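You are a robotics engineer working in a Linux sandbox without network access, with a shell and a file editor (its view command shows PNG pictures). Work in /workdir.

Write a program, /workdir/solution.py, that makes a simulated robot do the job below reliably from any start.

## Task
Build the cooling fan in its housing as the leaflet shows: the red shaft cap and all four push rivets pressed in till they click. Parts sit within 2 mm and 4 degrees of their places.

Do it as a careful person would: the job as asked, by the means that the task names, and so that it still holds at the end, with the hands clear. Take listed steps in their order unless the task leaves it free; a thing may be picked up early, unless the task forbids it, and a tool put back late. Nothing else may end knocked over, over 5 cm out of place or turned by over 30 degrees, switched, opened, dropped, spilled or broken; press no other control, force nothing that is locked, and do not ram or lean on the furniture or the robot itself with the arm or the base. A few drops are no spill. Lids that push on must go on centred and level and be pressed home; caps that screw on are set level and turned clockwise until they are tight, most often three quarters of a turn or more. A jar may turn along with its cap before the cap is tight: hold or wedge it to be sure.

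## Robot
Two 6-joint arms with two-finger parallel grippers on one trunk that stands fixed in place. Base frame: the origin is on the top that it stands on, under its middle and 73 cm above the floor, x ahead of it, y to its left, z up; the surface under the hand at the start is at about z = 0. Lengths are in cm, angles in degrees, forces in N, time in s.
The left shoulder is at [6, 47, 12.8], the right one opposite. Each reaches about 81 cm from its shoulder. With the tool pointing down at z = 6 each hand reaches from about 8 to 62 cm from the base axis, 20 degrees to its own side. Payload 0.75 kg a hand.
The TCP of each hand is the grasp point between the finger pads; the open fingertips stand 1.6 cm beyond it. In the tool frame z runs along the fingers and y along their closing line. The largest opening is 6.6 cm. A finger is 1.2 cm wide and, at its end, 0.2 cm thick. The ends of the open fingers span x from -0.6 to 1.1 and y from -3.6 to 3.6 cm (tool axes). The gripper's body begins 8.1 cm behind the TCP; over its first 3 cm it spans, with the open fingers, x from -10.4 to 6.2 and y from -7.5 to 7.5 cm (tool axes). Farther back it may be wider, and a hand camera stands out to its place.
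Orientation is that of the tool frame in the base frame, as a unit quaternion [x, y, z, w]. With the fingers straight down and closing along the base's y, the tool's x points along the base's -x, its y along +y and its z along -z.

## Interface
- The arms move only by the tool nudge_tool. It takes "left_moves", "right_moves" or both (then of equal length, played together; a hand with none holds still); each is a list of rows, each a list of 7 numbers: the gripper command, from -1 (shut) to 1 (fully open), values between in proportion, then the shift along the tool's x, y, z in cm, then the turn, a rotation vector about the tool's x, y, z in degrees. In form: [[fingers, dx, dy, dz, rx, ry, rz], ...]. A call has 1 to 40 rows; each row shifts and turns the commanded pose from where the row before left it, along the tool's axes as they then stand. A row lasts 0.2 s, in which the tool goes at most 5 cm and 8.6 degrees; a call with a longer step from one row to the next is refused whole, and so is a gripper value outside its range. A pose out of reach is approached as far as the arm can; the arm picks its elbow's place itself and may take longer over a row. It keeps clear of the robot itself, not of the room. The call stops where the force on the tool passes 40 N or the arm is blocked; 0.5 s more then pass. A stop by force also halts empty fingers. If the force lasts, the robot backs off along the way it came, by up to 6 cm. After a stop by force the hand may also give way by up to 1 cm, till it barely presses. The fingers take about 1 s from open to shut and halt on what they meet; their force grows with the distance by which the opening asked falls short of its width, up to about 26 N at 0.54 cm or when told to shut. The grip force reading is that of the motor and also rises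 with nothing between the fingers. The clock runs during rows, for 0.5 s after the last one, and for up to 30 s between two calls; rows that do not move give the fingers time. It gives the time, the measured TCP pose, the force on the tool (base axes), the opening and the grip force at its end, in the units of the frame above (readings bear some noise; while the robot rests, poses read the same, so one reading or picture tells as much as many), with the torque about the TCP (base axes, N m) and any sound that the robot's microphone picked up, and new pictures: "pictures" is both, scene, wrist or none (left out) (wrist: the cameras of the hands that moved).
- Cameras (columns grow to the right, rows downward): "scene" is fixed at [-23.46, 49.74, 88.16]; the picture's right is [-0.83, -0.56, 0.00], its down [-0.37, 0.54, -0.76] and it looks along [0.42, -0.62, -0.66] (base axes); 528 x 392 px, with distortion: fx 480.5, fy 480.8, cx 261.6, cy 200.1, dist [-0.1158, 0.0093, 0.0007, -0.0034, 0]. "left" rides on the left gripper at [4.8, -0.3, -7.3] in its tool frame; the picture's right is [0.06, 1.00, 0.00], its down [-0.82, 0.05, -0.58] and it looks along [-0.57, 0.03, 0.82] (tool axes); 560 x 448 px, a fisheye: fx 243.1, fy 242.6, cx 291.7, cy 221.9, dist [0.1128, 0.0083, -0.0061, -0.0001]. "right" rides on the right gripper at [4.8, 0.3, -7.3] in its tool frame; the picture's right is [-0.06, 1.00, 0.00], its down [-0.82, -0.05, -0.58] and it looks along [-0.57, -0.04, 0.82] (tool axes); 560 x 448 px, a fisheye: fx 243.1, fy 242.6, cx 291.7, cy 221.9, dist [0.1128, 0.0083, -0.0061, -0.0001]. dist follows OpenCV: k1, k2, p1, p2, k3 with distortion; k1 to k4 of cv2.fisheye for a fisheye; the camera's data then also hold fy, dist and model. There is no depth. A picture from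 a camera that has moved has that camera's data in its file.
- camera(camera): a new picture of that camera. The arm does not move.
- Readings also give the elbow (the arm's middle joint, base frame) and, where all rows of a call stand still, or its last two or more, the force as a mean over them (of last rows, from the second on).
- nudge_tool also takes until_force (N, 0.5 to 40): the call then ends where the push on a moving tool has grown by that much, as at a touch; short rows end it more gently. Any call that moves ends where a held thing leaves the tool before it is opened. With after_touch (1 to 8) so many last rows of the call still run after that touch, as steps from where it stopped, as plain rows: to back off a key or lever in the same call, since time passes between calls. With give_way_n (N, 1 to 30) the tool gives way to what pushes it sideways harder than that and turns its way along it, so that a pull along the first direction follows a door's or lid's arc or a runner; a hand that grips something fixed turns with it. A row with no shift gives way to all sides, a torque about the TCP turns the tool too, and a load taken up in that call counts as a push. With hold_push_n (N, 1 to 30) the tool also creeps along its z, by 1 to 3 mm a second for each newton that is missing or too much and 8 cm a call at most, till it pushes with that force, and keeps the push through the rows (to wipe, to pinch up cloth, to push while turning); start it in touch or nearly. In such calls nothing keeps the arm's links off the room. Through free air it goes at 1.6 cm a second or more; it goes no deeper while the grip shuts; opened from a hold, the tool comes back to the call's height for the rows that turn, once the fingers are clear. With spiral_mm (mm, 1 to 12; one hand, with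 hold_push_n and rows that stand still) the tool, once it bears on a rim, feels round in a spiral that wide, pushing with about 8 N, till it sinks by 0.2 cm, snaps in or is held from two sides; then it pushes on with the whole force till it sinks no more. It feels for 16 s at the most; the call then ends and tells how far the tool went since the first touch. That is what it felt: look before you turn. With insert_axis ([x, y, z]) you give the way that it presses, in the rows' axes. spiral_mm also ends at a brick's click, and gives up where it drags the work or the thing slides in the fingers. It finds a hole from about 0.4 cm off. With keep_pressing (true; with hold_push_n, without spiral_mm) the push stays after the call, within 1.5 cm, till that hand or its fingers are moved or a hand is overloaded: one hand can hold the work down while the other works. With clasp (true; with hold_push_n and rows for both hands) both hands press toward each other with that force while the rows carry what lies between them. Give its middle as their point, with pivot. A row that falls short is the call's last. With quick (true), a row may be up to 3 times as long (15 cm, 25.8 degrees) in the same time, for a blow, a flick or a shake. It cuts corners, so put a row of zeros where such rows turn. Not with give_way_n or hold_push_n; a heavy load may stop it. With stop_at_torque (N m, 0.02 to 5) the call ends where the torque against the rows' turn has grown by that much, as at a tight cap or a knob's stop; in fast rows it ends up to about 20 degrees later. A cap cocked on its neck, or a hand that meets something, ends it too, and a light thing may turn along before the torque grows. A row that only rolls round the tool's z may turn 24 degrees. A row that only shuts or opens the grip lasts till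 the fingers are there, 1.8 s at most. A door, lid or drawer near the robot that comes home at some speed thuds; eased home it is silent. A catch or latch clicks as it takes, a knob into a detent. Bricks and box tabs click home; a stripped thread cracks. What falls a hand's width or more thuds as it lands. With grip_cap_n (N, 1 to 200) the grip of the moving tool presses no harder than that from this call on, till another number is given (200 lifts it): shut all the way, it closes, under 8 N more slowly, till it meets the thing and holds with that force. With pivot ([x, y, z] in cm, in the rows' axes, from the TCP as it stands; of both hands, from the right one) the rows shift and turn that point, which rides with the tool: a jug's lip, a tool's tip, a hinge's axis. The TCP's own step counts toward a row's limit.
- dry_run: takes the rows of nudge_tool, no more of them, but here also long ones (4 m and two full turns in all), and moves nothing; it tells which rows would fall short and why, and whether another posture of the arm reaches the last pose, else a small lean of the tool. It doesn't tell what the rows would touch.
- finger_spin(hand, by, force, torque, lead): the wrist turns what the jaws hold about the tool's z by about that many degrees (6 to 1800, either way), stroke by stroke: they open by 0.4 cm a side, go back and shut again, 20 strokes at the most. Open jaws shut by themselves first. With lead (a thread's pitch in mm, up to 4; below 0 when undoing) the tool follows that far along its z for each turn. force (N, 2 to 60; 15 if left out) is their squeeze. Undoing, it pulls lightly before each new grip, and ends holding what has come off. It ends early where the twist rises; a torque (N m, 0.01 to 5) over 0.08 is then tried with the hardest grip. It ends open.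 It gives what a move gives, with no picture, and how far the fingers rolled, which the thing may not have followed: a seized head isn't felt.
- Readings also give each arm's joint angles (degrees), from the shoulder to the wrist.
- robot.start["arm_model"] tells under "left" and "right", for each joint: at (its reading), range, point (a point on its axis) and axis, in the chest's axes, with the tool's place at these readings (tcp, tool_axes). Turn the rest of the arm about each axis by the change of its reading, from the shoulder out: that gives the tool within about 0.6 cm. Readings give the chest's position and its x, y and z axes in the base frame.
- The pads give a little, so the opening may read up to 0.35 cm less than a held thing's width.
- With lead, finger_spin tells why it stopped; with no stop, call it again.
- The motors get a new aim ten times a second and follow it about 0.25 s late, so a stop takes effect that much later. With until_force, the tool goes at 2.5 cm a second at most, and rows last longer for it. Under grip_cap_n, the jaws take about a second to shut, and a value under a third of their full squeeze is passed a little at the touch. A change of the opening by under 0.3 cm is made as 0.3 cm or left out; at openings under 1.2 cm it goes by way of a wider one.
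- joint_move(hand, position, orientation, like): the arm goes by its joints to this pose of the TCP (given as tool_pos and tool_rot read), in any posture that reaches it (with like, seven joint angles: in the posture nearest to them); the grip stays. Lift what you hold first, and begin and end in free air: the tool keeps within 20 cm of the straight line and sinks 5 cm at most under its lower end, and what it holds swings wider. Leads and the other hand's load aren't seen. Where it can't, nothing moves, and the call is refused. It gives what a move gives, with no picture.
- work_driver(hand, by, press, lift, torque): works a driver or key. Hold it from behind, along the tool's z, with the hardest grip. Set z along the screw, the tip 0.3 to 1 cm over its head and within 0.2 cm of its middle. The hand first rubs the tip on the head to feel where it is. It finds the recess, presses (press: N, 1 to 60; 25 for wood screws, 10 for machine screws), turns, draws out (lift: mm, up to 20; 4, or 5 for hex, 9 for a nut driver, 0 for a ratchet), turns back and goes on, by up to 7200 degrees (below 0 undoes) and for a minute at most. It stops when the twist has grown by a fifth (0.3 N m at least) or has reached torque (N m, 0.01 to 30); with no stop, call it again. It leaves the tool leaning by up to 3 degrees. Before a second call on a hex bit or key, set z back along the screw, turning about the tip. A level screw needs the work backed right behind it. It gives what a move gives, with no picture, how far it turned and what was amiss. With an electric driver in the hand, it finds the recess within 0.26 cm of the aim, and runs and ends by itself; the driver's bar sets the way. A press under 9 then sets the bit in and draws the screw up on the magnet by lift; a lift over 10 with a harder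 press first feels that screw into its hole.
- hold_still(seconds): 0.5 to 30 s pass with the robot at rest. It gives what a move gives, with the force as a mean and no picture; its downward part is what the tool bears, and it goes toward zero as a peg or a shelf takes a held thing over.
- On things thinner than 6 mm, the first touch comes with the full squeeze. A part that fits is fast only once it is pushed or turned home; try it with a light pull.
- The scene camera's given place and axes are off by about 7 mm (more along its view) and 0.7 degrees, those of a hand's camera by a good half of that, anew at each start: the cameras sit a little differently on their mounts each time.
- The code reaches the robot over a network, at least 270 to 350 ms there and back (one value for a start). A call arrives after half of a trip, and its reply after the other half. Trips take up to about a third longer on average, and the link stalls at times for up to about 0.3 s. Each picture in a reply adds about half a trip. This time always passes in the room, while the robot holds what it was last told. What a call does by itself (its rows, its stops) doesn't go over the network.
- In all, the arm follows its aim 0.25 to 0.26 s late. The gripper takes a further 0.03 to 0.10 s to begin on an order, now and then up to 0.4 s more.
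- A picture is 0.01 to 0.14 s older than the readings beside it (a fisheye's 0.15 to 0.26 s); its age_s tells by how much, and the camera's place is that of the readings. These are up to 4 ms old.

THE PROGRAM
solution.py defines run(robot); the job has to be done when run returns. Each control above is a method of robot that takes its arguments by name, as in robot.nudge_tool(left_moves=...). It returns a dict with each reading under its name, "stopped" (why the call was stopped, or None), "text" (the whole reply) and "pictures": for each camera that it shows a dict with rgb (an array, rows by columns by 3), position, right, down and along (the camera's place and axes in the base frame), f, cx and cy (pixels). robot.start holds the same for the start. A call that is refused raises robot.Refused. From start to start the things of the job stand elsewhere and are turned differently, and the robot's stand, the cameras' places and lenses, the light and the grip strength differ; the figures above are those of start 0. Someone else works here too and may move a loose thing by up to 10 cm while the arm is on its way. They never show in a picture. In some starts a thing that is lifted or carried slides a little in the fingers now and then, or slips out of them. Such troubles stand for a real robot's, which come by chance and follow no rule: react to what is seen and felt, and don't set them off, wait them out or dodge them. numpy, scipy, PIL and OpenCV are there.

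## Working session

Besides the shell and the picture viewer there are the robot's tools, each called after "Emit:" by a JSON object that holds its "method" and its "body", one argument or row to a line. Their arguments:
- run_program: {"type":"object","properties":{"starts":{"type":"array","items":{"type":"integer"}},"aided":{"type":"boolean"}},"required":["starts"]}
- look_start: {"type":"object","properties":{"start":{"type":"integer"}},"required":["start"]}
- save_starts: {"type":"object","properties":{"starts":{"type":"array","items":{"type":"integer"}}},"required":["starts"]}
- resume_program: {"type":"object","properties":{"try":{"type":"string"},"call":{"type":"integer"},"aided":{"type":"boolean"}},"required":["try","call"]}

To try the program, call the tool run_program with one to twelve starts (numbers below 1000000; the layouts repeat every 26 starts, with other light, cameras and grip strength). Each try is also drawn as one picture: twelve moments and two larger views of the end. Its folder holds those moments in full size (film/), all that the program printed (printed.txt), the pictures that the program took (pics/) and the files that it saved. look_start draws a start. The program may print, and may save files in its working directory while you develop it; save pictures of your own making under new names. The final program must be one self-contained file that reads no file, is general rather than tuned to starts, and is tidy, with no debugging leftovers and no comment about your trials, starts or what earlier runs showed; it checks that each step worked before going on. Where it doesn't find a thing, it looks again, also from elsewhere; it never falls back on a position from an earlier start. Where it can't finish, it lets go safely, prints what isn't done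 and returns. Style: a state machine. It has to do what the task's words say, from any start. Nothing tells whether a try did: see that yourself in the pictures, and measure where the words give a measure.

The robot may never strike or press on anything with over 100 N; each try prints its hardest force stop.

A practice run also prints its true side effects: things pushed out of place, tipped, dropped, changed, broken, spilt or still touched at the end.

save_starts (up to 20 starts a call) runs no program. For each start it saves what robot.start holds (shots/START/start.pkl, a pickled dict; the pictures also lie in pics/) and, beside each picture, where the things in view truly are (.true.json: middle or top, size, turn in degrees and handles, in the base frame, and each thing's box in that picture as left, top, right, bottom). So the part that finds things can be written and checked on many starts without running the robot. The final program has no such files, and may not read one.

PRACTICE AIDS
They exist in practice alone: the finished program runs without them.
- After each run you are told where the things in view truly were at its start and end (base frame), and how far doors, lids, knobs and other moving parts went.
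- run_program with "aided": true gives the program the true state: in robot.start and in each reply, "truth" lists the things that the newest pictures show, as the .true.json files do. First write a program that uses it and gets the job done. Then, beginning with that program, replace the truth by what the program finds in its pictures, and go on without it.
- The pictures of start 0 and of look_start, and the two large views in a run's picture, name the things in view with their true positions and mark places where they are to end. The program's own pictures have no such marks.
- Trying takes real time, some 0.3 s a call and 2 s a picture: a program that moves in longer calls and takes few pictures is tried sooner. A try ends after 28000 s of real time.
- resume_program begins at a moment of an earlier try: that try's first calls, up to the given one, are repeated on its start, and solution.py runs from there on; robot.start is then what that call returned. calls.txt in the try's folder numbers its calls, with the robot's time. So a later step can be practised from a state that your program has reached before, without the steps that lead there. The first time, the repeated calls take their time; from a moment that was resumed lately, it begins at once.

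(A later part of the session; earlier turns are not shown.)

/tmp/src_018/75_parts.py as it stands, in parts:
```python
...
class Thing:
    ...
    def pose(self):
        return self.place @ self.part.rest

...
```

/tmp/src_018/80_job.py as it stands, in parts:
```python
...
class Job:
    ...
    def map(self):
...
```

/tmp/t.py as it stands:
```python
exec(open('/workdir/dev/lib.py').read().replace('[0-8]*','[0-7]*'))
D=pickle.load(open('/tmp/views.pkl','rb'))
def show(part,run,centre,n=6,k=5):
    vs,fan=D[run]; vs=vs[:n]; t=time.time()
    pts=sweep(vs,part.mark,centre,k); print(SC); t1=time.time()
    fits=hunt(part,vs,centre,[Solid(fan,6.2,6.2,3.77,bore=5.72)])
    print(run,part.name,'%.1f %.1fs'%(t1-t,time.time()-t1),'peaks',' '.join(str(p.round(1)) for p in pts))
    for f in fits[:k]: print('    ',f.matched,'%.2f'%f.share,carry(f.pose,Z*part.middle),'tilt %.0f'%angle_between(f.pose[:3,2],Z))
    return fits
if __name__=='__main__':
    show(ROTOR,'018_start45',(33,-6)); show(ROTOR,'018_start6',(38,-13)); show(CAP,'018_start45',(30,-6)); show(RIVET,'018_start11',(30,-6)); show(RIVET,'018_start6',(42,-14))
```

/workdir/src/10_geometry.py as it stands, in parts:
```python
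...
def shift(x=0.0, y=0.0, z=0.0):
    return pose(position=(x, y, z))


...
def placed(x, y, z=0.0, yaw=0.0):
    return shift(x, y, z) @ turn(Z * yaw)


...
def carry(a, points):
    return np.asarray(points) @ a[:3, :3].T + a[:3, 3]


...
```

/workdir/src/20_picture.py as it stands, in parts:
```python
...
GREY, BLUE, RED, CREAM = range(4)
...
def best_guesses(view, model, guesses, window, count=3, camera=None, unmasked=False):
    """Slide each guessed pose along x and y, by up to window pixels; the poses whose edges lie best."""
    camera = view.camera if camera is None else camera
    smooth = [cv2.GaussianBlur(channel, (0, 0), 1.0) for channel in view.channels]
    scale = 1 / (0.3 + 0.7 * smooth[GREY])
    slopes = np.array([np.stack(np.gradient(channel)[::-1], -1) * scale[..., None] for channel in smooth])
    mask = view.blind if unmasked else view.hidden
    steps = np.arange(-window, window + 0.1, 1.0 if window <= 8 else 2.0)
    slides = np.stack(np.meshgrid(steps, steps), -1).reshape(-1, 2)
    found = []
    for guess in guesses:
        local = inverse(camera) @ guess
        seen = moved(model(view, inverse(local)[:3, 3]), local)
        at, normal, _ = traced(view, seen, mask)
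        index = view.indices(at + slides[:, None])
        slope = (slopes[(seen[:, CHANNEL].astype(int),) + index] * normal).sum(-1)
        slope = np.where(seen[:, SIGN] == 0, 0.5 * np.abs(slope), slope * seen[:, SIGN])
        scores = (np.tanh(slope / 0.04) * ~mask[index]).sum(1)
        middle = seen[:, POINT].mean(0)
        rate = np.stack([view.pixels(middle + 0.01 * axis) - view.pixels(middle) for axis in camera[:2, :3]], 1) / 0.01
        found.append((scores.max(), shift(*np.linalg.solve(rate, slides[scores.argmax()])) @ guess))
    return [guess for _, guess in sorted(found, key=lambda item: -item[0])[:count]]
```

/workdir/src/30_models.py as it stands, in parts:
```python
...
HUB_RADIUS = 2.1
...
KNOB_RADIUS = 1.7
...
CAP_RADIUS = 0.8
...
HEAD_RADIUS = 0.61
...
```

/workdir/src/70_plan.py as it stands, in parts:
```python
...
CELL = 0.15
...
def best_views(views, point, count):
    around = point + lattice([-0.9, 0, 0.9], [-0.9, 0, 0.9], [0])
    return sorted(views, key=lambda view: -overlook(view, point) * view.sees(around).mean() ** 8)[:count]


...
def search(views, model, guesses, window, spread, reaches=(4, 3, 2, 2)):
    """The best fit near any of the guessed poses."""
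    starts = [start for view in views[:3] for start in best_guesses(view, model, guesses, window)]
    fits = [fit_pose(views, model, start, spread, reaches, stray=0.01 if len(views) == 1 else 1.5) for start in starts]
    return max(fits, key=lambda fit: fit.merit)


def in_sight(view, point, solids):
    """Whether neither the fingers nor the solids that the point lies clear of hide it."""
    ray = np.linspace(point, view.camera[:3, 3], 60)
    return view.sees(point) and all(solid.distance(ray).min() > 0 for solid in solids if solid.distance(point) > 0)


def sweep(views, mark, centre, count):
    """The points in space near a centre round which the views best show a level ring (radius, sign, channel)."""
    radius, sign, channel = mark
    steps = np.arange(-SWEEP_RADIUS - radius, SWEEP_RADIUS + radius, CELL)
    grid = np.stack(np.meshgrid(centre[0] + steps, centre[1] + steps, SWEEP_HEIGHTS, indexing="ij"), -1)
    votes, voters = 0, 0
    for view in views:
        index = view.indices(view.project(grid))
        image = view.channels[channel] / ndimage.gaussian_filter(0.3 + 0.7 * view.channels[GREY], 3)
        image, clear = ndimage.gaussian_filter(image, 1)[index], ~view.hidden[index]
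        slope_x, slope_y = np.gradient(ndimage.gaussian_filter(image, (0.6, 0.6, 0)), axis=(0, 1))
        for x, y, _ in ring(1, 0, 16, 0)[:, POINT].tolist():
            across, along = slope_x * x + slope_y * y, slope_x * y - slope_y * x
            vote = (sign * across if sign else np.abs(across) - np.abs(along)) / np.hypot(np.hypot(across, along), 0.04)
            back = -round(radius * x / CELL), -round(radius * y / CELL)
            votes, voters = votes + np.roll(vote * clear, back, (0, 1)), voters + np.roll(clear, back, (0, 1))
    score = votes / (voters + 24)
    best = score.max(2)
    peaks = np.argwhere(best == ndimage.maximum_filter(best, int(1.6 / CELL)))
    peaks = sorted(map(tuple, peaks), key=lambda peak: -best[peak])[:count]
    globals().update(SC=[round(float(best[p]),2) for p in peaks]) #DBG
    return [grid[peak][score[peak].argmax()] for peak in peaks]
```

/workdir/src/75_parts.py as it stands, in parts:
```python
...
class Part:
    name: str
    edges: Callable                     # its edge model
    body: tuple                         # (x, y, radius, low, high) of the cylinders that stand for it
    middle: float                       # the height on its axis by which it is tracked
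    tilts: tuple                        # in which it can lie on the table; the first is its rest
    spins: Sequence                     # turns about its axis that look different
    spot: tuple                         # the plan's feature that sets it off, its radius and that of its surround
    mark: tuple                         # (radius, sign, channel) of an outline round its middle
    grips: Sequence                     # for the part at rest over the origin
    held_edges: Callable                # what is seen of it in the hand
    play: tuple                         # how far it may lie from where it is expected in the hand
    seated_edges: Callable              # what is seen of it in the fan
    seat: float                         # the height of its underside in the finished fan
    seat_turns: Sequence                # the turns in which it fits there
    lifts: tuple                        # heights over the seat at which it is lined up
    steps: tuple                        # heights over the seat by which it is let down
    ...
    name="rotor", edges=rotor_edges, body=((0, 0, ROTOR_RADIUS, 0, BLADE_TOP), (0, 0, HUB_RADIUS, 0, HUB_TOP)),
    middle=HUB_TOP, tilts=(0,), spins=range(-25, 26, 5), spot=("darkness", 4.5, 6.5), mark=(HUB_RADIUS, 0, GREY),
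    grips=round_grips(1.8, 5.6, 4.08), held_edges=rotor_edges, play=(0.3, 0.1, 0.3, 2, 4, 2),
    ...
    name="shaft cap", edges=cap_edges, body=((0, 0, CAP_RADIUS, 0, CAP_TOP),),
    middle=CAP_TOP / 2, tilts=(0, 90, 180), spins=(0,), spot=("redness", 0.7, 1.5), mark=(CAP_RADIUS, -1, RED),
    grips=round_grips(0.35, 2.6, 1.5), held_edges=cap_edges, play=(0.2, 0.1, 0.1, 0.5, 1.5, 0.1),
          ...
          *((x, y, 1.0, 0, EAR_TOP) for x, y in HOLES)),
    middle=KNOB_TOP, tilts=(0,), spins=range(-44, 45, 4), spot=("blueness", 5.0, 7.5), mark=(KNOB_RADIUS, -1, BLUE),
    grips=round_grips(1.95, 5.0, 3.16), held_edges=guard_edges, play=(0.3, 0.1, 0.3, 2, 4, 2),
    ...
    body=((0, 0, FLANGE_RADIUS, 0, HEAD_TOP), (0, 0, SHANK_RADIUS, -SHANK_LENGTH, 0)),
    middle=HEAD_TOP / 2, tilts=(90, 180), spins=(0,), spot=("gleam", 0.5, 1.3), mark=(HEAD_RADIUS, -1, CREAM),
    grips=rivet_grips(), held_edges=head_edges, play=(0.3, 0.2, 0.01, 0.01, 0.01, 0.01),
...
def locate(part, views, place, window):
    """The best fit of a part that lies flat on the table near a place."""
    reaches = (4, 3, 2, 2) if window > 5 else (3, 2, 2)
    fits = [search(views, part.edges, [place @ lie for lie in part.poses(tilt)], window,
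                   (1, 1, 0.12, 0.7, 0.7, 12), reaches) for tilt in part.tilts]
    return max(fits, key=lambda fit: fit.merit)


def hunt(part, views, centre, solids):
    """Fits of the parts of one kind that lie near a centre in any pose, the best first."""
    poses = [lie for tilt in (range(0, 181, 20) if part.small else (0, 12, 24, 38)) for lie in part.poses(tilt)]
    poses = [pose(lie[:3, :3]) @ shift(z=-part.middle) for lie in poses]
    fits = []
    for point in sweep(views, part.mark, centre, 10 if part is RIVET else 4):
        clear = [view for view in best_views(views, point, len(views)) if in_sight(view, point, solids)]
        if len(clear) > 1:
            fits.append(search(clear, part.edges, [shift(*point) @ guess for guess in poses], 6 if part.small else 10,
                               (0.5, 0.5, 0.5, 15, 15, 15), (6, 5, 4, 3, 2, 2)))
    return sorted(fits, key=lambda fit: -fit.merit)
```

View /tmp/a.png

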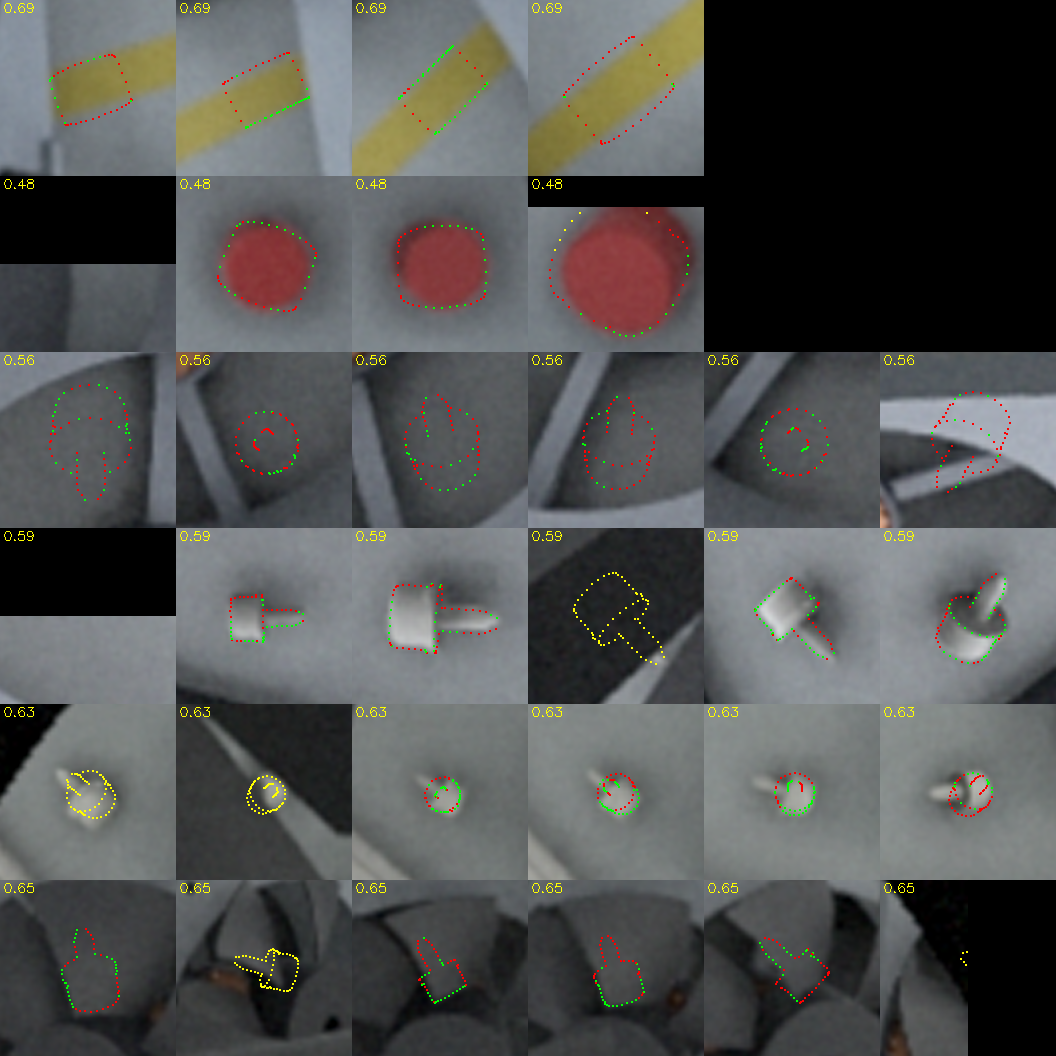

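```bash
cd /workdir; python - <<'E'
def sub(fn, a, b, n=1):
    s=open(fn).read(); assert s.count(a)>=1,(fn,a); open(fn,'w').write(s.replace(a,b,n))
sub('src/20_picture.py','scores = (np.tanh(slope / 0.04) * ~mask[index]).sum(1)','scores = (np.tanh(slope / 0.04) * ~mask[index]).sum(1) / np.sqrt(len(seen))')
s=open('src/70_plan.py').read()
s=s.replace('def sweep(views, mark, centre, count):','def sweep(views, mark, centre):').replace('''which the views best show a level ring (radius, sign, channel)."""
    radius, sign, channel = mark''','''which the views show a level ring, the clearest first."""
    radius, sign, channel, least = mark''')
s=s[:s.index('    peaks = np.argwhere(best ==')]+'''    peaks = np.argwhere((best == ndimage.maximum_filter(best, int(1.6 / CELL))) & (best > least))
    peaks = sorted(map(tuple, peaks), key=lambda peak: -best[peak])
    globals().update(SC=[round(float(best[p]),2) for p in peaks]) #DBG
    return [grid[peak][score[peak].argmax()] for peak in peaks]
'''
open('src/70_plan.py','w').write(s)
f='src/75_parts.py'
sub(f,'mark=(HUB_RADIUS, 0, GREY)','mark=(HUB_RADIUS, 0, GREY, 0.15)'); sub(f,'mark=(CAP_RADIUS, -1, RED)','mark=(CAP_RADIUS, -1, RED, 0.42)')
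sub(f,'mark=(KNOB_RADIUS, -1, BLUE)','mark=(KNOB_RADIUS, -1, BLUE, 0.15)'); sub(f,'mark=(HEAD_RADIUS, -1, CREAM)','mark=(HEAD_RADIUS, -1, CREAM, 0.42)')
sub(f,'# (radius, sign, channel) of an outline round its middle','# radius, sign, channel and least clearness of an outline round its middle')
s=open(f).read()
s=s[:s.index('def hunt(')]+'''def hunt(part, views, centre, solids):
    """Fits of the parts of one kind that lie near a centre in any pose, the best first."""
    poses = [pose(lie[:3, :3]) @ shift(z=-part.middle)
             for tilt in (range(0, 181, 20) if part.small else (0, 12, 24, 38)) for lie in part.poses(tilt)]
    fits = []
    for point in sweep(views, part.mark, centre)[:6]:
        clear = [view for view in best_views(views, point, len(views)) if in_sight(view, point, solids)]
        if len(clear) < 2:
            continue
        for window in (10, 4):
            fit = search(clear, part.edges, [shift(*point) @ guess for guess in poses], window,
                         (0.5, 0.5, 0.5, 15, 15, 15), (6, 4, 3, 2, 2))
            point = carry(fit.pose, Z * part.middle)
        if point[2] < part.middle + 1:
            flat = locate(part, clear, placed(*point[:2]), 8)
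            fit = flat if flat.share > fit.share - 0.05 else fit
        fits.append(fit)
    return sorted(fits, key=lambda fit: -fit.share)
'''
open(f,'w').write(s)
E
sed -i "s/sweep(vs,part.mark,centre,k); print(SC)/sweep(vs,part.mark,centre)[:k]; print(SC[:k])/" /tmp/t.py; python /tmp/t.py
```

```text
[0.3, 0.27, 0.25, 0.22, 0.21]
018_start45 rotor 0.7 13.2s peaks [33.3 -4.5  5.5] [27.9  0.4  1.3] [27.  -1.1  4.1] [31.6 -8.3  5.5] [30.6 -1.2  0.6]
     472 0.72 [33.01 -4.47  5.92] tilt 18
     203 0.28 [30.65 -1.37  2.58] tilt 1
     190 0.27 [27.58 -0.51  3.81] tilt 39
     118 0.26 [31.21 -7.68  5.13] tilt 13
     177 0.25 [29.27  0.08  2.41] tilt 1
[0.32, 0.29, 0.23, 0.22, 0.21]
018_start6 rotor 0.8 12.0s peaks [ 37.4 -11.7   6.2] [ 34.5 -14.2   5.1] [ 38.  -15.1   4.8] [ 25.5 -21.9   2. ] [ 41.3 -13.5   3.8]
     345 0.74 [ 37.23 -11.87   6.51] tilt 5
     223 0.33 [ 34.35 -15.88   4.37] tilt 39
     107 0.30 [ 41.27 -11.21   3.52] tilt 22
     187 0.30 [ 38.26 -15.78   5.08] tilt 25
     194 0.30 [ 35.73 -15.71   4.72] tilt 21
[0.65]
018_start45 shaft cap 0.4 1.5s peaks [ 28.9 -12.8   1. ]
     118 0.90 [ 28.9  -13.06   0.45] tilt 17
[0.62, 0.51]
018_start11 push rivet 0.6 4.0s peaks [24.1 -7.1  1.3] [36.2 -1.9  2.4]
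     176 0.63 [23.9  -7.18  0.69] tilt 90
     163 0.55 [36.15 -1.78  2.87] tilt 17
[0.63, 0.42]
018_start6 push rivet 0.6 4.2s peaks [ 46.1 -21.7   1. ] [ 35.3 -13.9   5.5]
     218 0.81 [ 46.31 -21.72   0.6 ] tilt 90
     153 0.60 [ 35.36 -13.77   5.35] tilt 58
```

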